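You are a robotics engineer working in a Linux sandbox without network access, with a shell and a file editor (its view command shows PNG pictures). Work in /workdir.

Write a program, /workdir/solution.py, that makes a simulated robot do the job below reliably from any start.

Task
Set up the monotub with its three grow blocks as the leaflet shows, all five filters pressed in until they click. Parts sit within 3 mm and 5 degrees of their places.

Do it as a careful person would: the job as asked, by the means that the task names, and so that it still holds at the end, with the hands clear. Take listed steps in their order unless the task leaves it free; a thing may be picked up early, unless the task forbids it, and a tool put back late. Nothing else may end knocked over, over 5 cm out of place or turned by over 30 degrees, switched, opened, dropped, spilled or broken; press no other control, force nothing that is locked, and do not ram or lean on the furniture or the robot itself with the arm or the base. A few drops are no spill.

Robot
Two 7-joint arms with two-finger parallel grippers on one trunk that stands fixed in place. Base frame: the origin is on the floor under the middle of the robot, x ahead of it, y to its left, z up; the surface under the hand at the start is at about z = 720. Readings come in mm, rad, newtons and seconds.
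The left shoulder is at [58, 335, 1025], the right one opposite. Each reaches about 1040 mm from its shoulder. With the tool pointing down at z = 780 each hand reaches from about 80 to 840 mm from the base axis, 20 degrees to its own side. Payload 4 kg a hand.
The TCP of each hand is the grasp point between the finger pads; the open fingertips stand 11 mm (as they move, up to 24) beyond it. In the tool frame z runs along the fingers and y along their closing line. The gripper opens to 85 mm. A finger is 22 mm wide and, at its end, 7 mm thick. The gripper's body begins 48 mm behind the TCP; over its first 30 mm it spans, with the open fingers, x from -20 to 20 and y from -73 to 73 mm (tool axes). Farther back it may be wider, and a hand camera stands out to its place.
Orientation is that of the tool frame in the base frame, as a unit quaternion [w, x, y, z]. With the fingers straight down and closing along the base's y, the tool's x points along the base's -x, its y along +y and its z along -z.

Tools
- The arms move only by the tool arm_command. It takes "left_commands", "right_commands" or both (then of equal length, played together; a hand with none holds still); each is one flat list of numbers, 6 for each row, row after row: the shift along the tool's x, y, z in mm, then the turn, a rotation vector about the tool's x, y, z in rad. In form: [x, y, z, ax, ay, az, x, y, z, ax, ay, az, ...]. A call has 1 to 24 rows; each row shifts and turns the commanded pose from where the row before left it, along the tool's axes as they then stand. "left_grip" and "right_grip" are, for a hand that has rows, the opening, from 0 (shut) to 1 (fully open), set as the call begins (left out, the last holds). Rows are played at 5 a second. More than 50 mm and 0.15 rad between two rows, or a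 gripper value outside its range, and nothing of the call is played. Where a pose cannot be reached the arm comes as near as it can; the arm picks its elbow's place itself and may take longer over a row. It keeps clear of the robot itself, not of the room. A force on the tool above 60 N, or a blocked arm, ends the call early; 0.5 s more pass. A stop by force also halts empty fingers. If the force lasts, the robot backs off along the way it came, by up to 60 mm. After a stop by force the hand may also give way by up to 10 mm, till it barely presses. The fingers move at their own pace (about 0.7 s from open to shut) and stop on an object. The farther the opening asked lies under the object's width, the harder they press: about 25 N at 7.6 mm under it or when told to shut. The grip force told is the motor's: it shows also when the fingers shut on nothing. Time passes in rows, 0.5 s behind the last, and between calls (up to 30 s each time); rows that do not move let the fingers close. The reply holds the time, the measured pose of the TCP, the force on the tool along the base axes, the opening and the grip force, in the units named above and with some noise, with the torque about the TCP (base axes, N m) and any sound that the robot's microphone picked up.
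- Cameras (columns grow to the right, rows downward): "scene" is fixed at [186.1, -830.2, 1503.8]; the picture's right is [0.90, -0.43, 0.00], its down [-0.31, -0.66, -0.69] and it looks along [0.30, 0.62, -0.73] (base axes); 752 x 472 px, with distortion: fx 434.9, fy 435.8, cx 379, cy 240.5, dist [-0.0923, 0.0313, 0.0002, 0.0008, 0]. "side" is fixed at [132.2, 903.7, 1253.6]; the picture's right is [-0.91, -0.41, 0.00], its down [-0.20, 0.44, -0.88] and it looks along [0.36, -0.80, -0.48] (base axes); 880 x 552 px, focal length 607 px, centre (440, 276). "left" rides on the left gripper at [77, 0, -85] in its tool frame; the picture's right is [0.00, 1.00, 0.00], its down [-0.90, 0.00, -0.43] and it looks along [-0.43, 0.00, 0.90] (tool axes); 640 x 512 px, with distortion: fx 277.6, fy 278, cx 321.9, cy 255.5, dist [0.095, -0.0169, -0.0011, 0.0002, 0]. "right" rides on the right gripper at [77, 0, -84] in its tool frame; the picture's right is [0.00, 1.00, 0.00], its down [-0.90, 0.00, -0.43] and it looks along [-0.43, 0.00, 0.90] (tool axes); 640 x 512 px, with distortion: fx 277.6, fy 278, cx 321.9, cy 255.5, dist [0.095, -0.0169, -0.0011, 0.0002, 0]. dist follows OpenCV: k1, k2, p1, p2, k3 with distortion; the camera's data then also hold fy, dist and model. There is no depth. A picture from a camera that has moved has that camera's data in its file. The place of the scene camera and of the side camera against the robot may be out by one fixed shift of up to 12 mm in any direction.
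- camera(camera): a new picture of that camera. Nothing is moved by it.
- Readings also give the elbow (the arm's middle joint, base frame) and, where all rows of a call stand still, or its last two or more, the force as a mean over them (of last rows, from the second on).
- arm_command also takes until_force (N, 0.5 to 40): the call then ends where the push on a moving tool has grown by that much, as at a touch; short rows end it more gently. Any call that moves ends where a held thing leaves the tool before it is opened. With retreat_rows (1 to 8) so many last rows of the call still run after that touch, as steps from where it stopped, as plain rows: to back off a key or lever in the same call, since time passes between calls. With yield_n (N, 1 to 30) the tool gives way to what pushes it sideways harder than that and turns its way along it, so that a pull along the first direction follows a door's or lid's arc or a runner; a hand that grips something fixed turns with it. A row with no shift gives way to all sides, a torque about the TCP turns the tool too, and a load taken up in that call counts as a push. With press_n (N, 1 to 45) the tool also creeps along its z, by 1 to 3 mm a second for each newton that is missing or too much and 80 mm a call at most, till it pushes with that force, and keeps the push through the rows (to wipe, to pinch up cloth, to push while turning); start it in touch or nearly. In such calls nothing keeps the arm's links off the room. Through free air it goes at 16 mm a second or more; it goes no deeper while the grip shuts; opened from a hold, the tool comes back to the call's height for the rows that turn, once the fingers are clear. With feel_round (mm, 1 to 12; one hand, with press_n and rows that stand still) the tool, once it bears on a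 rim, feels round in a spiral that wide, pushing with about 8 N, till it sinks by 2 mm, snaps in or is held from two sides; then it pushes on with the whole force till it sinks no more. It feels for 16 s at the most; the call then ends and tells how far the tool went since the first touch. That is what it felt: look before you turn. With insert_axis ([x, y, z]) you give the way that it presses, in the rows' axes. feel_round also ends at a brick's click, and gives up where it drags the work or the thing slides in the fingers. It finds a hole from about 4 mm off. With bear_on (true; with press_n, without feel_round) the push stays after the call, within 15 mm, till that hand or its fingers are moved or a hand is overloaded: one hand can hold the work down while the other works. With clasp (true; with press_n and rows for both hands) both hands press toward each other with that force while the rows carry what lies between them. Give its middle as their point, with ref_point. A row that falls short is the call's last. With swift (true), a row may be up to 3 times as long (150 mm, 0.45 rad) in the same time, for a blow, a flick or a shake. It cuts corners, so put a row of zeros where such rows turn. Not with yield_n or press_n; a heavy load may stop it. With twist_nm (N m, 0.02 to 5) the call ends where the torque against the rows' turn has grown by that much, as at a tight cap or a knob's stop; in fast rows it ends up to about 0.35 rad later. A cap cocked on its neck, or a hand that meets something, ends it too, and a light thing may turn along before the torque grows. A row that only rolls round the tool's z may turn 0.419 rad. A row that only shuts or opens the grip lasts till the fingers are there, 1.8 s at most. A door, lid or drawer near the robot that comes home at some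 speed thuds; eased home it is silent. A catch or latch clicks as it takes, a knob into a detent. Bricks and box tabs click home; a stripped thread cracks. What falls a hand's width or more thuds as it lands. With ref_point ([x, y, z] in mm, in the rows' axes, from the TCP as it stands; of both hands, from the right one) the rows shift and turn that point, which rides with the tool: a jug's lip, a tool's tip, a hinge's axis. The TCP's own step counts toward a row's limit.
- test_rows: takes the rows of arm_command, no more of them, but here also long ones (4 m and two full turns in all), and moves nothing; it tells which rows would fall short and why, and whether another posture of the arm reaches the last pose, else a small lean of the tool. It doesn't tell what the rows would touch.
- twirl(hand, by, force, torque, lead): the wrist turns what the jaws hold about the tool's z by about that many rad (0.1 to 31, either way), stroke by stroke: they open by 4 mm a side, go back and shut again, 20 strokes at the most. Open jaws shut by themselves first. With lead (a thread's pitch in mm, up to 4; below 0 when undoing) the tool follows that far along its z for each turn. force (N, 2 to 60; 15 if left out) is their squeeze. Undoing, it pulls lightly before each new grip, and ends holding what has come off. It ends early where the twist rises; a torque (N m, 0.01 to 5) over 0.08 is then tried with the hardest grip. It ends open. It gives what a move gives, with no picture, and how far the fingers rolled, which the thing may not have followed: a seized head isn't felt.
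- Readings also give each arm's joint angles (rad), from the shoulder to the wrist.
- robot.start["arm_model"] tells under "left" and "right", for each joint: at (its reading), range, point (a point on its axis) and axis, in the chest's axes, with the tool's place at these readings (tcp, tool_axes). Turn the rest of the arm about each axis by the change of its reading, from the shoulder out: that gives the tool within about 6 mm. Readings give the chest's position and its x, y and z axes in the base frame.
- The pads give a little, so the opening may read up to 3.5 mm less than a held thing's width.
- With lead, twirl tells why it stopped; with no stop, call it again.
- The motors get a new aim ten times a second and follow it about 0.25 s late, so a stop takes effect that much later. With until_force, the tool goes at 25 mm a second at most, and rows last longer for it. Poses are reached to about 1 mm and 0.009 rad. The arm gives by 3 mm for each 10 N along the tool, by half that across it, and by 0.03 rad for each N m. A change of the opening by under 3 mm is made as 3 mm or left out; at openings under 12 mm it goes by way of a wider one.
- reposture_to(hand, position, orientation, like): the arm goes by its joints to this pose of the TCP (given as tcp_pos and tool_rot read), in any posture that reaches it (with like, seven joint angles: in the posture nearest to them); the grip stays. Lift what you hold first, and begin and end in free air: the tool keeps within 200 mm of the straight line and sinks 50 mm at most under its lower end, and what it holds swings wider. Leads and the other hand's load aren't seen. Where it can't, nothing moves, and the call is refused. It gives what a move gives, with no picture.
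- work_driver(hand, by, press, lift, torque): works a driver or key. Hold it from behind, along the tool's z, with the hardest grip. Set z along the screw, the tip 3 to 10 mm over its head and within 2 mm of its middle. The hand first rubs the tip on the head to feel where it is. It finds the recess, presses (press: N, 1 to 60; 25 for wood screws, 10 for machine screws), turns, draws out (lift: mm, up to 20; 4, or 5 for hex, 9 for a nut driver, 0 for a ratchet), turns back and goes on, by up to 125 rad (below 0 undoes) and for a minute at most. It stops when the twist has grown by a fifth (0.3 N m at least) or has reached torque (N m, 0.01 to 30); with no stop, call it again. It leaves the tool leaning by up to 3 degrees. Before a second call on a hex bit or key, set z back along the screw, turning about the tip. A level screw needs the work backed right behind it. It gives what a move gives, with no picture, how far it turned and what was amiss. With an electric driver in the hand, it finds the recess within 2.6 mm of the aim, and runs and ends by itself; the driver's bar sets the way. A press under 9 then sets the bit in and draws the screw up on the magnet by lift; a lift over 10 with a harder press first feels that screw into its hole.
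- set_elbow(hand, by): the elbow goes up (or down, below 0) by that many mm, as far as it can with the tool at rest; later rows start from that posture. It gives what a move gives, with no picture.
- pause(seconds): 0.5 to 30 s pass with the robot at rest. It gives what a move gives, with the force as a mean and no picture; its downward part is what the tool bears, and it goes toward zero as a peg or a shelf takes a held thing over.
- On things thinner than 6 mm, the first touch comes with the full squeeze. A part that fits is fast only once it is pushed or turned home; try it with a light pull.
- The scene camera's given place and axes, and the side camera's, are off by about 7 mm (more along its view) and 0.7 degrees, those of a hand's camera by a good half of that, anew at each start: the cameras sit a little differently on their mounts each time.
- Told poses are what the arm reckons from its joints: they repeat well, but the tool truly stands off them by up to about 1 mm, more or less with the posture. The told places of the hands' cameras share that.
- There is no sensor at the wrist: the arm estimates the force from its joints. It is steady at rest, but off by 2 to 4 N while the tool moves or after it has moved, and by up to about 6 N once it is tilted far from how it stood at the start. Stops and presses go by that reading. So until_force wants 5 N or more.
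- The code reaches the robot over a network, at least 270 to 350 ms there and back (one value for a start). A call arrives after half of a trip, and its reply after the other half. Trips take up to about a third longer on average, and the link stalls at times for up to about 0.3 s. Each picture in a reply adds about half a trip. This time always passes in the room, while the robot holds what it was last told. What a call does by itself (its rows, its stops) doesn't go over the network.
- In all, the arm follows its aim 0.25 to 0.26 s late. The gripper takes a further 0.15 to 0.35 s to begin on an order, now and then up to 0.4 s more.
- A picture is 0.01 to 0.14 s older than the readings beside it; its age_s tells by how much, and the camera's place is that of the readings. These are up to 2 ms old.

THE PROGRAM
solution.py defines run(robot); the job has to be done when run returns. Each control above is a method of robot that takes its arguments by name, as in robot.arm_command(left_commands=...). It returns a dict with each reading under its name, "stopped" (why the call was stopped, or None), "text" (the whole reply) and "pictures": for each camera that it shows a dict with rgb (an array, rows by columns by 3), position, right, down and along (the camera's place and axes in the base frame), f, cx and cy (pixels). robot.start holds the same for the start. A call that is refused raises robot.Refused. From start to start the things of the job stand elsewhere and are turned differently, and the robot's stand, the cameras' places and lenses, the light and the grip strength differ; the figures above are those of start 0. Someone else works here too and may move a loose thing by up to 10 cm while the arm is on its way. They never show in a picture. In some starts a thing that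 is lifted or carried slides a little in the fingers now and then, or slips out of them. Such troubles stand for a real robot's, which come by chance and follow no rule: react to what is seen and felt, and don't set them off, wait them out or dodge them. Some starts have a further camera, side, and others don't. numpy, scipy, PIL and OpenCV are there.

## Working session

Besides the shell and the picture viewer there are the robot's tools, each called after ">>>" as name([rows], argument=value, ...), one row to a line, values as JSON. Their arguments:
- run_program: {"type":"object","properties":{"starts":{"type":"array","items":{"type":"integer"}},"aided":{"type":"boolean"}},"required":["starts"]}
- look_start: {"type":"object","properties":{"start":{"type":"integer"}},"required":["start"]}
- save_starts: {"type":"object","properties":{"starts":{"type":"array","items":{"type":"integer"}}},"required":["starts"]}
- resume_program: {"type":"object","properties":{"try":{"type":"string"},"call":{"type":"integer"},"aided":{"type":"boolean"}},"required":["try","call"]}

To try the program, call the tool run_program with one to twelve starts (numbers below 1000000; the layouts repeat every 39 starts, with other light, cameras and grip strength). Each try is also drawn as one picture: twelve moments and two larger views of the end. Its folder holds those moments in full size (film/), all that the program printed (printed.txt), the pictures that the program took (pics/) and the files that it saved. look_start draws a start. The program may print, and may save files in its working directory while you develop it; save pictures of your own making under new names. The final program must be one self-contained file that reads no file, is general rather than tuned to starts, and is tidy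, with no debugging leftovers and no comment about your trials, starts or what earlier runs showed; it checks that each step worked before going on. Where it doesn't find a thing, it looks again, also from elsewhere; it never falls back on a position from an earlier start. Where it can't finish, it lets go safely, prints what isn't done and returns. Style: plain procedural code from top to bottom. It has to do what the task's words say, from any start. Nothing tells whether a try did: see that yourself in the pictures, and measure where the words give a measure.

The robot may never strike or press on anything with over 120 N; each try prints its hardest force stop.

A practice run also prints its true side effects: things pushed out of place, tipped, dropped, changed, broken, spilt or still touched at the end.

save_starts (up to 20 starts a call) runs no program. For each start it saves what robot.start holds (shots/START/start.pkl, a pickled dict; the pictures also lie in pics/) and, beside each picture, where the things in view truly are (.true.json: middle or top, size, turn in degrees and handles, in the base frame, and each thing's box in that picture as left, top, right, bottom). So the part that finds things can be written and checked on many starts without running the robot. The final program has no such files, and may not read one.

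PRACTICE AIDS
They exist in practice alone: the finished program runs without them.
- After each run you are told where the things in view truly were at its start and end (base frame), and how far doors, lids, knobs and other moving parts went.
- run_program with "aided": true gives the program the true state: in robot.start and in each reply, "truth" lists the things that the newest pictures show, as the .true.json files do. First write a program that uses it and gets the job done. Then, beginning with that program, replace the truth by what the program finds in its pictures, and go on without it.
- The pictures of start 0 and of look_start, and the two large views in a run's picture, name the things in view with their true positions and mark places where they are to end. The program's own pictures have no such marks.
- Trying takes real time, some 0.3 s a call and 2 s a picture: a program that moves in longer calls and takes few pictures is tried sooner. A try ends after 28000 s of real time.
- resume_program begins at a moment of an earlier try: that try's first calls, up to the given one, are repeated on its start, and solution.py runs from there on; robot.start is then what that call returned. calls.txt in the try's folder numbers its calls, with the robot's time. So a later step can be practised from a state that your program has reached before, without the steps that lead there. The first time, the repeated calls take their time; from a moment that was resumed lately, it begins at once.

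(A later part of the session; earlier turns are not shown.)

>>> run_program(starts=[14,15,16,17,18,19,20,21,22,23,24,25], aided=true)

```text
start 14: the program ran to its end; ended at 871 s after 433 calls; force stops 0; side effects: none; picture: runs/017_start14/film.png
truly, at the start (base frame, mm): monotub middle [530.0, 33.0, 785.0], turned 34.0 degrees; drain grid middle [776.0, 402.0, 740.0], turned 163.0 degrees; grow block middle [460.0, 599.0, 750.0], turned 69.0 degrees; grow block middle [500.0, 438.0, 750.0], turned -76.0 degrees; grow block middle [469.0, 329.0, 750.0], turned -96.0 degrees; monotub lid middle [707.0, -352.0, 740.0], turned -91.0 degrees; humidity gauge middle [460.0, -191.0, 733.0], turned -163.0 degrees; mist nozzle middle [509.0, -624.0, 742.0], turned 44.0 degrees; air fan middle [464.0, -502.0, 732.0], turned 162.0 degrees; vent filter middle [450.0, 248.0, 738.0], turned -15.0 degrees; vent filter middle [575.0, 250.0, 738.0], turned -20.0 degrees; vent filter middle [520.0, -300.0, 738.0], turned -34.0 degrees; vent filter middle [533.0, -197.0, 738.0], turned -50.0 degrees; fan filter middle [433.0, -325.0, 729.0], turned -121.0 degrees
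truly, at the end (base frame, mm): monotub middle [532.0, 38.0, 785.0], turned 35.0 degrees; drain grid middle [532.0, 39.0, 744.0], turned 35.0 degrees; grow block middle [533.0, 38.0, 762.0], turned 35.0 degrees; grow block middle [465.0, -7.0, 762.0], turned -145.0 degrees; grow block middle [601.0, 86.0, 762.0], turned -145.0 degrees; monotub lid middle [534.0, 38.0, 860.0], turned 35.0 degrees; humidity gauge middle [437.0, 22.0, 859.0], turned 127.0 degrees; mist nozzle middle [490.0, -53.0, 867.0], turned 93.0 degrees; air fan middle [603.0, 86.0, 866.0], turned -145.0 degrees; vent filter middle [637.0, 165.0, 812.0], turned -55.0 degrees; vent filter middle [688.0, 91.0, 812.0], turned 124.0 degrees; vent filter middle [377.0, -14.0, 812.0], turned 124.0 degrees; vent filter middle [428.0, -88.0, 812.0], turned 99.0 degrees; fan filter middle [603.0, 86.0, 881.0], turned -13.0 degrees
The monotub is set up.
cpu 73.1 calls 433

start 15: the program ran to its end; ended at 1530 s after 757 calls; force stops 0; side effects: none; picture: runs/017_start15/film.png
truly, at the start (base frame, mm): monotub middle [454.0, -75.0, 785.0], turned -102.0 degrees; drain grid middle [682.0, 282.0, 740.0], turned -115.0 degrees; grow block middle [400.0, 496.0, 750.0], turned 118.0 degrees; grow block middle [439.0, 305.0, 750.0], turned -9.0 degrees; grow block middle [343.0, 215.0, 750.0], turned -180.0 degrees; monotub lid middle [644.0, -426.0, 740.0], turned -90.0 degrees; humidity gauge middle [347.0, -592.0, 733.0], turned 171.0 degrees; mist nozzle middle [406.0, -490.0, 742.0], turned 135.0 degrees; air fan middle [450.0, -390.0, 732.0], turned -83.0 degrees; vent filter middle [480.0, 125.0, 738.0], turned -48.0 degrees; vent filter middle [442.0, 196.0,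 738.0], turned -1.0 degrees; vent filter middle [383.0, -288.0, 738.0], turned -46.0 degrees; vent filter middle [476.0, -302.0, 738.0], turned -46.0 degrees; fan filter middle [347.0, -379.0, 729.0], turned 148.0 degrees
truly, at the end (base frame, mm): monotub middle [455.0, -72.0, 785.0], turned -102.0 degrees; drain grid middle [455.0, -72.0, 744.0], turned -102.0 degrees; grow block middle [455.0, -72.0, 762.0], turned 78.0 degrees; grow block middle [439.0, -152.0, 762.0], turned -102.0 degrees; grow block middle [472.0, 9.0, 762.0], turned -102.0 degrees; monotub lid middle [456.0, -70.0, 860.0], turned -102.0 degrees; humidity gauge middle [518.0, -15.0, 872.0], turned 29.0 degrees; mist nozzle middle [425.0, 26.0, 867.0], turned 52.0 degrees; air fan middle [450.0, -390.0, 732.0], turned -83.0 degrees; vent filter middle [532.0, 73.0, 812.0], turned -11.0 degrees; vent filter middle [444.0, 92.0, 812.0], turned -11.0 degrees; vent filter middle [378.0, -217.0, 812.0], turned 168.0 degrees; vent filter middle [466.0, -235.0, 812.0], turned 167.0 degrees; fan filter middle [347.0, -379.0, 729.0], turned 148.0 degrees
Looking again, as the mist nozzle does not go into its place.
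Looking again, as the humidity gauge does not go into its place.
Looking again, as something is in the way at the humidity gauge.
Looking again, as something is in the way at the humidity gauge.
Looking again, as something is in the way at the humidity gauge.
Looking again, as something is in the way at the humidity gauge.
Looking again, as something is in the way at the humidity gauge.
Looking again, as something is in the way at the humidity gauge.
Looking again, as something is in the way at the humidity gauge.
Looking again, as something is in the way at the humidity gauge.
Looking again, as something is in the way at the humidity gauge.
Looking again, as something is in the way at the humidity gauge.
Looking again, as something is in the way at the humidity gauge.
Stopping, as the humidity gauge could not be put in its place.
Not in place: humidity gauge, fan, fan filter.
cpu 224.6 calls 757

start 16: the program ran to its end; ended at 847 s after 425 calls; force stops 0; side effects: none; picture: runs/017_start16/film.png
truly, at the start (base frame, mm): monotub middle [500.0, 0.0, 785.0], turned -90.0 degrees; drain grid middle [789.0, 132.0, 740.0], turned 142.0 degrees; grow block middle [694.0, 452.0, 750.0], turned 90.0 degrees; grow block middle [485.0, 483.0, 750.0], turned -84.0 degrees; grow block middle [450.0, 340.0, 750.0], turned 71.0 degrees; monotub lid middle [703.0, -387.0, 740.0], turned -90.0 degrees; humidity gauge middle [487.0, -337.0, 733.0], turned 11.0 degrees; mist nozzle middle [544.0, -446.0, 742.0], turned 159.0 degrees; air fan middle [462.0, -538.0, 732.0], turned -142.0 degrees; vent filter middle [422.0, 198.0, 738.0], turned -56.0 degrees; vent filter middle [533.0, 245.0, 738.0], turned -59.0 degrees; vent filter middle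 [410.0, -270.0, 738.0], turned -33.0 degrees; vent filter middle [491.0, -238.0, 738.0], turned -27.0 degrees; fan filter middle [414.0, -433.0, 729.0], turned -78.0 degrees
truly, at the end (base frame, mm): monotub middle [501.0, 1.0, 785.0], turned -90.0 degrees; drain grid middle [502.0, 0.0, 744.0], turned 90.0 degrees; grow block middle [502.0, 1.0, 762.0], turned 91.0 degrees; grow block middle [502.0, -80.0, 762.0], turned -89.0 degrees; grow block middle [502.0, 84.0, 762.0], turned 90.0 degrees; monotub lid middle [499.0, 1.0, 860.0], turned -90.0 degrees; humidity gauge middle [541.0, 89.0, 859.0], turned -96.0 degrees; mist nozzle middle [449.0, 89.0, 867.0], turned 54.0 degrees; air fan middle [499.0, -84.0, 866.0], turned -89.0 degrees; vent filter middle [455.0, 158.0, 812.0], turned 180.0 degrees; vent filter middle [545.0, 159.0, 812.0], turned 180.0 degrees; vent filter middle [456.0, -157.0, 812.0], turned 0.0 degrees; vent filter middle [546.0, -157.0, 812.0], turned 1.0 degrees; fan filter middle [499.0, -84.0, 881.0], turned -59.0 degrees
The monotub is set up.
cpu 70.4 calls 425

start 17: the program ran to its end; ended at 851 s after 422 calls; force stops 0; side effects: none; picture: runs/017_start17/film.png
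truly, at the start (base frame, mm): monotub middle [518.0, -112.0, 785.0], turned 85.0 degrees; drain grid middle [813.0, 251.0, 740.0], turned 128.0 degrees; grow block middle [511.0, 423.0, 750.0], turned 94.0 degrees; grow block middle [514.0, 285.0, 750.0], turned -58.0 degrees; grow block middle [786.0, -93.0, 750.0], turned -29.0 degrees; monotub lid middle [765.0, -420.0, 740.0], turned 89.0 degrees; humidity gauge middle [498.0, -412.0, 733.0], turned 89.0 degrees; mist nozzle middle [503.0, -528.0, 742.0], turned -6.0 degrees; air fan middle [595.0, -457.0, 732.0], turned 24.0 degrees; vent filter middle [457.0, 151.0, 738.0], turned -40.0 degrees; vent filter middle [579.0, 143.0, 738.0], turned -23.0 degrees; vent filter middle [481.0, -334.0, 738.0], turned -56.0 degrees; vent filter middle [589.0, -365.0, 738.0], turned 9.0 degrees; fan filter middle [619.0, -687.0, 729.0], turned 114.0 degrees
truly, at the end (base frame, mm): monotub middle [519.0, -111.0, 785.0], turned 84.0 degrees; drain grid middle [520.0, -113.0, 744.0], turned 84.0 degrees; grow block middle [519.0, -111.0, 762.0], turned 84.0 degrees; grow block middle [527.0, -30.0, 762.0], turned -96.0 degrees; grow block middle [511.0, -194.0, 762.0], turned -95.0 degrees; monotub lid middle [518.0, -111.0, 860.0], turned 84.0 degrees; humidity gauge middle [468.0, -195.0, 859.0], turned -25.0 degrees; mist nozzle middle [560.0, -204.0, 867.0], turned -131.0 degrees; air fan middle [527.0, -27.0, 866.0], turned 84.0 degrees; vent filter middle [490.0, 51.0, 812.0], turned 174.0 degrees; vent filter middle [579.0, 42.0, 812.0], turned 174.0 degrees; vent filter middle [459.0, -264.0, 812.0], turned -5.0 degrees; vent filter middle [548.0, -272.0, 812.0], turned 173.0 degrees; fan filter middle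 [527.0, -27.0, 881.0], turned 154.0 degrees
The monotub is set up.
cpu 70.3 calls 422

start 18: the program ran to its end; ended at 1068 s after 420 calls; force stops 0; side effects: none; picture: runs/017_start18/film.png
truly, at the start (base frame, mm): monotub middle [479.0, -22.0, 785.0], turned -105.0 degrees; drain grid middle [739.0, 356.0, 740.0], turned -16.0 degrees; grow block middle [317.0, 503.0, 750.0], turned -176.0 degrees; grow block middle [380.0, 316.0, 750.0], turned 48.0 degrees; grow block middle [747.0, 42.0, 750.0], turned 152.0 degrees; monotub lid middle [589.0, -387.0, 740.0], turned -93.0 degrees; humidity gauge middle [392.0, -572.0, 733.0], turned 2.0 degrees; mist nozzle middle [426.0, -367.0, 742.0], turned -119.0 degrees; air fan middle [294.0, -378.0, 732.0], turned 19.0 degrees; vent filter middle [307.0, 142.0, 738.0], turned -39.0 degrees; vent filter middle [403.0, 189.0, 738.0], turned -27.0 degrees; vent filter middle [316.0, -280.0, 738.0], turned -9.0 degrees; vent filter middle [431.0, -283.0, 738.0], turned -45.0 degrees; fan filter middle [299.0, -508.0, 729.0], turned 158.0 degrees
truly, at the end (base frame, mm): monotub middle [479.0, -22.0, 785.0], turned -105.0 degrees; drain grid middle [479.0, -23.0, 744.0], turned -104.0 degrees; grow block middle [317.0, 503.0, 750.0], turned -176.0 degrees; grow block middle [500.0, 58.0, 762.0], turned 76.0 degrees; grow block middle [747.0, 42.0, 750.0], turned 152.0 degrees; monotub lid middle [589.0, -387.0, 740.0], turned -93.0 degrees; humidity gauge middle [392.0, -572.0, 733.0], turned 2.0 degrees; mist nozzle middle [426.0, -367.0, 742.0], turned -119.0 degrees; air fan middle [294.0, -378.0, 732.0], turned 19.0 degrees; vent filter middle [307.0, 142.0, 738.0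], turned -39.0 degrees; vent filter middle [403.0, 189.0, 738.0], turned -27.0 degrees; vent filter middle [316.0, -280.0, 738.0], turned -9.0 degrees; vent filter middle [431.0, -283.0, 738.0], turned -45.0 degrees; fan filter middle [299.0, -508.0, 729.0], turned 158.0 degrees
Looking again, as something is in the way at the grow block.
Looking again, as something is in the way at the grow block.
Looking again, as something is in the way at the grow block.
Looking again, as something is in the way at the grow block.
Looking again, as something is in the way at the grow block.
Looking again, as something is in the way at the grow block.
Looking again, as something is in the way at the grow block.
Looking again, as something is in the way at the grow block.
Looking again, as something is in the way at the grow block.
Looking again, as something is in the way at the grow block.
Looking again, as something is in the way at the grow block.
Looking again, as something is in the way at the grow block.
Stopping, as the grow block could not be put in its place.
Not in place: lid, grow block, grow block, vent filter, vent filter, vent filter, vent filter, mist nozzle, humidity gauge, fan, fan filter.
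cpu 259.2 calls 420

start 19: the program ran to its end; ended at 922 s after 476 calls; force stops 0; side effects: none; picture: runs/017_start19/film.png
truly, at the start (base frame, mm): monotub middle [681.0, -11.0, 785.0], turned -62.0 degrees; drain grid middle [877.0, 370.0, 740.0], turned 26.0 degrees; grow block middle [614.0, 589.0, 750.0], turned -92.0 degrees; grow block middle [611.0, 365.0, 750.0], turned 2.0 degrees; grow block middle [491.0, 299.0, 750.0], turned 1.0 degrees; monotub lid middle [783.0, -350.0, 740.0], turned -90.0 degrees; humidity gauge middle [589.0, -384.0, 733.0], turned -6.0 degrees; mist nozzle middle [520.0, -378.0, 742.0], turned -11.0 degrees; air fan middle [605.0, -480.0, 732.0], turned 16.0 degrees; vent filter middle [562.0, 212.0, 738.0], turned -15.0 degrees; vent filter middle [622.0, 266.0, 738.0], turned -26.0 degrees; vent filter middle [565.0, -269.0, 738.0], turned -24.0 degrees; vent filter middle [638.0, -242.0, 738.0], turned -20.0 degrees; fan filter middle [490.0, -231.0, 729.0], turned -2.0 degrees
truly, at the end (base frame, mm): monotub middle [687.0, -17.0, 785.0], turned -63.0 degrees; drain grid middle [686.0, -15.0, 744.0], turned 117.0 degrees; grow block middle [687.0, -17.0, 762.0], turned -63.0 degrees; grow block middle [650.0, 56.0, 762.0], turned -64.0 degrees; grow block middle [723.0, -89.0, 762.0], turned 118.0 degrees; monotub lid middle [687.0, -16.0, 860.0], turned -63.0 degrees; humidity gauge middle [686.0, 82.0, 859.0], turned 103.0 degrees; mist nozzle middle [603.0, 40.0, 867.0], turned 30.0 degrees; air fan middle [725.0, -92.0, 866.0], turned 116.0 degrees; vent filter middle [656.0, 145.0, 812.0], turned -154.0 degrees; vent filter middle [576.0, 104.0, 812.0], turned 27.0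 degrees; vent filter middle [798.0, -138.0, 812.0], turned 27.0 degrees; vent filter middle [718.0, -178.0, 812.0], turned 27.0 degrees; fan filter middle [725.0, -92.0, 881.0], turned -7.0 degrees
Looking again, as the humidity gauge slipped out of the fingers.
The monotub is set up.
cpu 72.4 calls 476

start 20: the program ran to its end; ended at 1392 s after 656 calls; force stops 0; side effects: none; picture: runs/017_start20/film.png
truly, at the start (base frame, mm): monotub middle [603.0, 134.0, 785.0], turned 1.0 degrees; drain grid middle [788.0, 432.0, 740.0], turned 84.0 degrees; grow block middle [603.0, 629.0, 750.0], turned -89.0 degrees; grow block middle [510.0, 518.0, 750.0], turned 127.0 degrees; grow block middle [545.0, 383.0, 750.0], turned 95.0 degrees; monotub lid middle [731.0, -321.0, 740.0], turned -94.0 degrees; humidity gauge middle [466.0, -96.0, 733.0], turned -43.0 degrees; mist nozzle middle [459.0, -407.0, 742.0], turned -124.0 degrees; air fan middle [543.0, -478.0, 732.0], turned 11.0 degrees; vent filter middle [505.0, 303.0, 738.0], turned -35.0 degrees; vent filter middle [607.0, 293.0, 738.0], turned -45.0 degrees; vent filter middle [507.0, -221.0, 738.0], turned -55.0 degrees; vent filter middle [565.0, -154.0, 738.0], turned -59.0 degrees; fan filter middle [551.0, -298.0, 729.0], turned 109.0 degrees
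truly, at the end (base frame, mm): monotub middle [599.0, 141.0, 785.0], turned 2.0 degrees; drain grid middle [600.0, 141.0, 744.0], turned 2.0 degrees; grow block middle [599.0, 142.0, 762.0], turned -177.0 degrees; grow block middle [681.0, 144.0, 762.0], turned 2.0 degrees; grow block middle [517.0, 138.0, 762.0], turned 2.0 degrees; monotub lid middle [600.0, 142.0, 860.0], turned 2.0 degrees; humidity gauge middle [510.0, 180.0, 859.0], turned -12.0 degrees; mist nozzle middle [514.0, 88.0, 867.0], turned 149.0 degrees; air fan middle [685.0, 146.0, 866.0], turned 3.0 degrees; vent filter middle [755.0, 193.0, 812.0], turned -86.0 degrees; vent filter middle [759.0, 103.0, 812.0], turned 92.0 degrees; vent filter middle [439.0, 180.0, 812.0], turned -87.0 degrees; vent filter middle [443.0, 90.0, 812.0], turned -87.0 degrees; fan filter middle [685.0, 146.0, 881.0], turned 143.0 degrees
Looking again, as the grow block slipped out of the fingers.
Looking again, as something is in the way at the vent.
Looking again, as something is in the way at the vent.
Looking again, as the lid slipped out of the fingers.
Looking again, as the fan slipped out of the fingers.
The monotub is set up.
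cpu 159.7 calls 656

start 21: the program ran to its end; ended at 1858 s after 821 calls; force stops 0; side effects: none; picture: runs/017_start21/film.png
truly, at the start (base frame, mm): monotub middle [550.0, -150.0, 785.0], turned -90.0 degrees; drain grid middle [925.0, 90.0, 740.0], turned -61.0 degrees; grow block middle [493.0, 401.0, 750.0], turned -22.0 degrees; grow block middle [500.0, 269.0, 750.0], turned -99.0 degrees; grow block middle [601.0, 172.0, 750.0], turned -94.0 degrees; monotub lid middle [734.0, -505.0, 740.0], turned -91.0 degrees; humidity gauge middle [754.0, -216.0, 733.0], turned 92.0 degrees; mist nozzle middle [525.0, -334.0, 742.0], turned 147.0 degrees; air fan middle [491.0, -699.0, 732.0], turned -158.0 degrees; vent filter middle [588.0, 27.0, 738.0], turned -24.0 degrees; vent filter middle [685.0, 64.0, 738.0], turned -10.0 degrees; vent filter middle [443.0, -363.0, 738.0], turned -49.0 degrees; vent filter middle [545.0, -422.0, 738.0], turned -51.0 degrees; fan filter middle [577.0, -684.0, 729.0], turned -14.0 degrees
truly, at the end (base frame, mm): monotub middle [519.0, -168.0, 785.0], turned -76.0 degrees; drain grid middle [518.0, -165.0, 744.0], turned -76.0 degrees; grow block middle [517.0, -162.0, 762.0], turned -76.0 degrees; grow block middle [538.0, -244.0, 762.0], turned -76.0 degrees; grow block middle [496.0, -70.0, 767.0], turned -76.0 degrees; monotub lid middle [521.0, -170.0, 860.0], turned -76.0 degrees; humidity gauge middle [454.0, 13.0, 733.0], turned 168.0 degrees; mist nozzle middle [451.0, -97.0, 867.0], turned 36.0 degrees; air fan middle [491.0, -699.0, 732.0], turned -158.0 degrees; vent filter middle [436.0, -27.0, 812.0], turned 15.0 degrees; vent filter middle [523.0, -4.0, 812.0],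 turned 18.0 degrees; vent filter middle [514.0, -333.0, 812.0], turned 14.0 degrees; vent filter middle [602.0, -310.0, 812.0], turned 14.0 degrees; fan filter middle [577.0, -684.0, 729.0], turned -14.0 degrees
Looking again, as the mist nozzle is not as it was.
Looking again, as the humidity gauge does not go into its place.
Looking again, as something is in the way at the humidity gauge.
Looking again, as something is in the way at the humidity gauge.
Looking again, as something is in the way at the humidity gauge.
Looking again, as something is in the way at the humidity gauge.
Looking again, as something is in the way at the humidity gauge.
Looking again, as something is in the way at the humidity gauge.
Looking again, as something is in the way at the humidity gauge.
Looking again, as something is in the way at the humidity gauge.
Looking again, as something is in the way at the humidity gauge.
Looking again, as something is in the way at the humidity gauge.
Looking again, as something is in the way at the humidity gauge.
Stopping, as the humidity gauge could not be put in its place.
Not in place: humidity gauge, fan, fan filter.
cpu 231.3 calls 821

start 22: the program ran to its end; ended at 884 s after 423 calls; force stops 0; side effects: none; picture: runs/017_start22/film.png
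truly, at the start (base frame, mm): monotub middle [479.0, -86.0, 785.0], turned 0.0 degrees; drain grid middle [721.0, 248.0, 740.0], turned 80.0 degrees; grow block middle [362.0, 425.0, 750.0], turned -16.0 degrees; grow block middle [403.0, 273.0, 750.0], turned -100.0 degrees; grow block middle [400.0, 165.0, 750.0], turned -87.0 degrees; monotub lid middle [628.0, -458.0, 740.0], turned -91.0 degrees; humidity gauge middle [428.0, -505.0, 733.0], turned -146.0 degrees; mist nozzle middle [364.0, -695.0, 742.0], turned -5.0 degrees; air fan middle [396.0, -604.0, 732.0], turned -70.0 degrees; vent filter middle [349.0, 50.0, 738.0], turned -24.0 degrees; vent filter middle [512.0, 73.0, 738.0], turned -49.0 degrees; vent filter middle [353.0, -275.0, 738.0], turned -50.0 degrees; vent filter middle [443.0, -428.0, 738.0], turned -38.0 degrees; fan filter middle [436.0, -333.0, 729.0], turned 72.0 degrees
truly, at the end (base frame, mm): monotub middle [477.0, -90.0, 785.0], turned -2.0 degrees; drain grid middle [475.0, -90.0, 744.0], turned -2.0 degrees; grow block middle [476.0, -91.0, 762.0], turned 178.0 degrees; grow block middle [558.0, -93.0, 762.0], turned 178.0 degrees; grow block middle [393.0, -88.0, 762.0], turned 178.0 degrees; monotub lid middle [477.0, -91.0, 860.0], turned -2.0 degrees; humidity gauge middle [390.0, -47.0, 859.0], turned -103.0 degrees; mist nozzle middle [388.0, -139.0, 867.0], turned 55.0 degrees; air fan middle [562.0, -93.0, 866.0], turned -92.0 degrees; vent filter middle [321.0, -40.0, 812.0], turned 89.0 degrees; vent filter middle [636.0, -50.0, 812.0], turned -91.0 degrees; vent filter middle [318.0, -130.0, 812.0], turned -92.0 degrees; vent filter middle [634.0, -140.0, 812.0], turned -92.0 degrees; fan filter middle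 [562.0, -93.0, 881.0], turned 27.0 degrees
The monotub is set up.
cpu 69.0 calls 423

start 23: the program ran to its end; ended at 941 s after 450 calls; force stops 0; side effects: none; picture: runs/017_start23/film.png
truly, at the start (base frame, mm): monotub middle [501.0, -86.0, 785.0], turned -171.0 degrees; drain grid middle [717.0, 244.0, 740.0], turned 42.0 degrees; grow block middle [324.0, 491.0, 750.0], turned 100.0 degrees; grow block middle [367.0, 402.0, 750.0], turned -91.0 degrees; grow block middle [351.0, 300.0, 750.0], turned -105.0 degrees; monotub lid middle [583.0, -400.0, 740.0], turned -90.0 degrees; humidity gauge middle [365.0, -412.0, 733.0], turned -56.0 degrees; mist nozzle middle [376.0, -603.0, 742.0], turned 83.0 degrees; air fan middle [413.0, -665.0, 732.0], turned 1.0 degrees; vent filter middle [397.0, 149.0, 738.0], turned -16.0 degrees; vent filter middle [326.0, 212.0, 738.0], turned -34.0 degrees; vent filter middle [363.0, -283.0, 738.0], turned -42.0 degrees; vent filter middle [381.0, -340.0, 738.0], turned -13.0 degrees; fan filter middle [365.0, -499.0, 729.0], turned -98.0 degrees
truly, at the end (base frame, mm): monotub middle [504.0, -84.0, 785.0], turned -171.0 degrees; drain grid middle [503.0, -84.0, 744.0], turned 9.0 degrees; grow block middle [505.0, -85.0, 762.0], turned 9.0 degrees; grow block middle [423.0, -97.0, 762.0], turned -171.0 degrees; grow block middle [585.0, -72.0, 762.0], turned -171.0 degrees; monotub lid middle [504.0, -85.0, 860.0], turned 9.0 degrees; humidity gauge middle [410.0, -57.0, 859.0], turned -168.0 degrees; mist nozzle middle [424.0, -147.0, 867.0], turned 46.0 degrees; air fan middle [588.0, -72.0, 866.0], turned 98.0 degrees; vent filter middle [653.0, -16.0, 812.0], turned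 -80.0 degrees; vent filter middle [341.0, -64.0, 812.0], turned -83.0 degrees; vent filter middle [354.0, -153.0, 812.0], turned -81.0 degrees; vent filter middle [667.0, -105.0, 812.0], turned -82.0 degrees; fan filter middle [588.0, -72.0, 881.0], turned -133.0 degrees
Looking again, as the drain grid slipped out of the fingers.
The monotub is set up.
cpu 83.8 calls 450

start 24: the program ran to its end; ended at 2111 s after 826 calls; force stops 0; side effects: mt vent0 is still touched; picture: runs/017_start24/film.png
truly, at the start (base frame, mm): monotub middle [570.0, 43.0, 785.0], turned 178.0 degrees; drain grid middle [796.0, 344.0, 740.0], turned 151.0 degrees; grow block middle [689.0, 571.0, 750.0], turned -62.0 degrees; grow block middle [516.0, 504.0, 750.0], turned 39.0 degrees; grow block middle [532.0, 366.0, 750.0], turned -100.0 degrees; monotub lid middle [735.0, -317.0, 740.0], turned -95.0 degrees; humidity gauge middle [550.0, -338.0, 733.0], turned -79.0 degrees; mist nozzle middle [540.0, -113.0, 742.0], turned 149.0 degrees; air fan middle [562.0, -587.0, 732.0], turned 15.0 degrees; vent filter middle [459.0, 246.0, 738.0], turned -21.0 degrees; vent filter middle [518.0, 222.0, 738.0], turned -56.0 degrees; vent filter middle [497.0, -169.0, 738.0], turned -30.0 degrees; vent filter middle [650.0, -119.0, 738.0], turned 10.0 degrees; fan filter middle [523.0, -507.0, 729.0], turned 175.0 degrees
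truly, at the end (base frame, mm): monotub middle [570.0, 44.0, 785.0], turned 179.0 degrees; drain grid middle [570.0, 44.0, 744.0], turned -2.0 degrees; grow block middle [488.0, 46.0, 762.0], turned 179.0 degrees; grow block middle [569.0, 44.0, 762.0], turned -2.0 degrees; grow block middle [653.0, 42.0, 762.0], turned 178.0 degrees; monotub lid middle [735.0, -317.0, 740.0], turned -95.0 degrees; humidity gauge middle [550.0, -338.0, 733.0], turned -79.0 degrees; mist nozzle middle [540.0, -113.0, 742.0], turned 149.0 degrees; air fan middle [562.0, -587.0, 732.0], turned 15.0 degrees; vent filter middle [121.0, 117.0, 63.0], turned 36.0 degrees; vent filter middle [729.0, 85.0, 812.0], turned 84.0 degrees; vent filter middle [726.0, -5.0, 812.0], turned 89.0 degrees; vent filter middle [413.0, 93.0, 812.0], turned -91.0 degrees; fan filter middle [523.0, -507.0, 729.0], turned 175.0 degrees
Looking again, as the grow block slipped out of the fingers.
Looking again, as no vent filter is found that can be brought to its place.
Looking again, as no vent filter is found that can be brought to its place.
Looking again, as no vent filter is found that can be brought to its place.
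Looking again, as no vent filter is found that can be brought to its place.
Looking again, as no vent filter is found that can be brought to its place.
Looking again, as no vent filter is found that can be brought to its place.
Looking again, as no vent filter is found that can be brought to its place.
Looking again, as no vent filter is found that can be brought to its place.
Looking again, as no vent filter is found that can be brought to its place.
Looking again, as no vent filter is found that can be brought to its place.
Looking again, as no vent filter is found that can be brought to its place.
Looking again, as no vent filter is found that can be brought to its place.
Stopping, as the vent filter could not be put in its place.
Not in place: lid, vent filter, mist nozzle, humidity gauge, fan, fan filter.
cpu 368.9 calls 826

start 25: the program ran to its end; ended at 954 s after 477 calls; force stops 0; side effects: none; picture: runs/017_start25/film.png
truly, at the start (base frame, mm): monotub middle [576.0, -146.0, 785.0], turned 172.0 degrees; drain grid middle [806.0, 168.0, 740.0], turned -11.0 degrees; grow block middle [509.0, 487.0, 750.0], turned -110.0 degrees; grow block middle [479.0, 356.0, 750.0], turned -81.0 degrees; grow block middle [503.0, 236.0, 750.0], turned 94.0 degrees; monotub lid middle [683.0, -450.0, 740.0], turned -90.0 degrees; humidity gauge middle [525.0, -495.0, 733.0], turned 138.0 degrees; mist nozzle middle [396.0, -462.0, 742.0], turned 14.0 degrees; air fan middle [500.0, -593.0, 732.0], turned 84.0 degrees; vent filter middle [428.0, 140.0, 738.0], turned -28.0 degrees; vent filter middle [555.0, 49.0, 738.0], turned 2.0 degrees; vent filter middle [458.0, -328.0, 738.0], turned -30.0 degrees; vent filter middle [531.0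, -341.0, 738.0], turned -34.0 degrees; fan filter middle [413.0, -566.0, 729.0], turned 41.0 degrees
truly, at the end (base frame, mm): monotub middle [572.0, -149.0, 785.0], turned 173.0 degrees; drain grid middle [573.0, -150.0, 744.0], turned -7.0 degrees; grow block middle [573.0, -150.0, 762.0], turned 173.0 degrees; grow block middle [491.0, -140.0, 762.0], turned 174.0 degrees; grow block middle [657.0, -160.0, 762.0], turned 173.0 degrees; monotub lid middle [573.0, -150.0, 860.0], turned -7.0 degrees; humidity gauge middle [491.0, -97.0, 859.0], turned 177.0 degrees; mist nozzle middle [480.0, -189.0, 867.0], turned 37.0 degrees; air fan middle [657.0, -160.0, 866.0], turned 173.0 degrees; vent filter middle [421.0, -86.0, 812.0], turned 84.0 degrees; vent filter middle [734.0, -123.0, 812.0], turned -96.0 degrees; vent filter middle [410.0, -176.0, 812.0], turned -96.0 degrees; vent filter middle [724.0, -213.0, 812.0], turned -98.0 degrees; fan filter middle [657.0, -160.0, 881.0], turned 138.0 degrees
The monotub is set up.
cpu 71.0 calls 477
```

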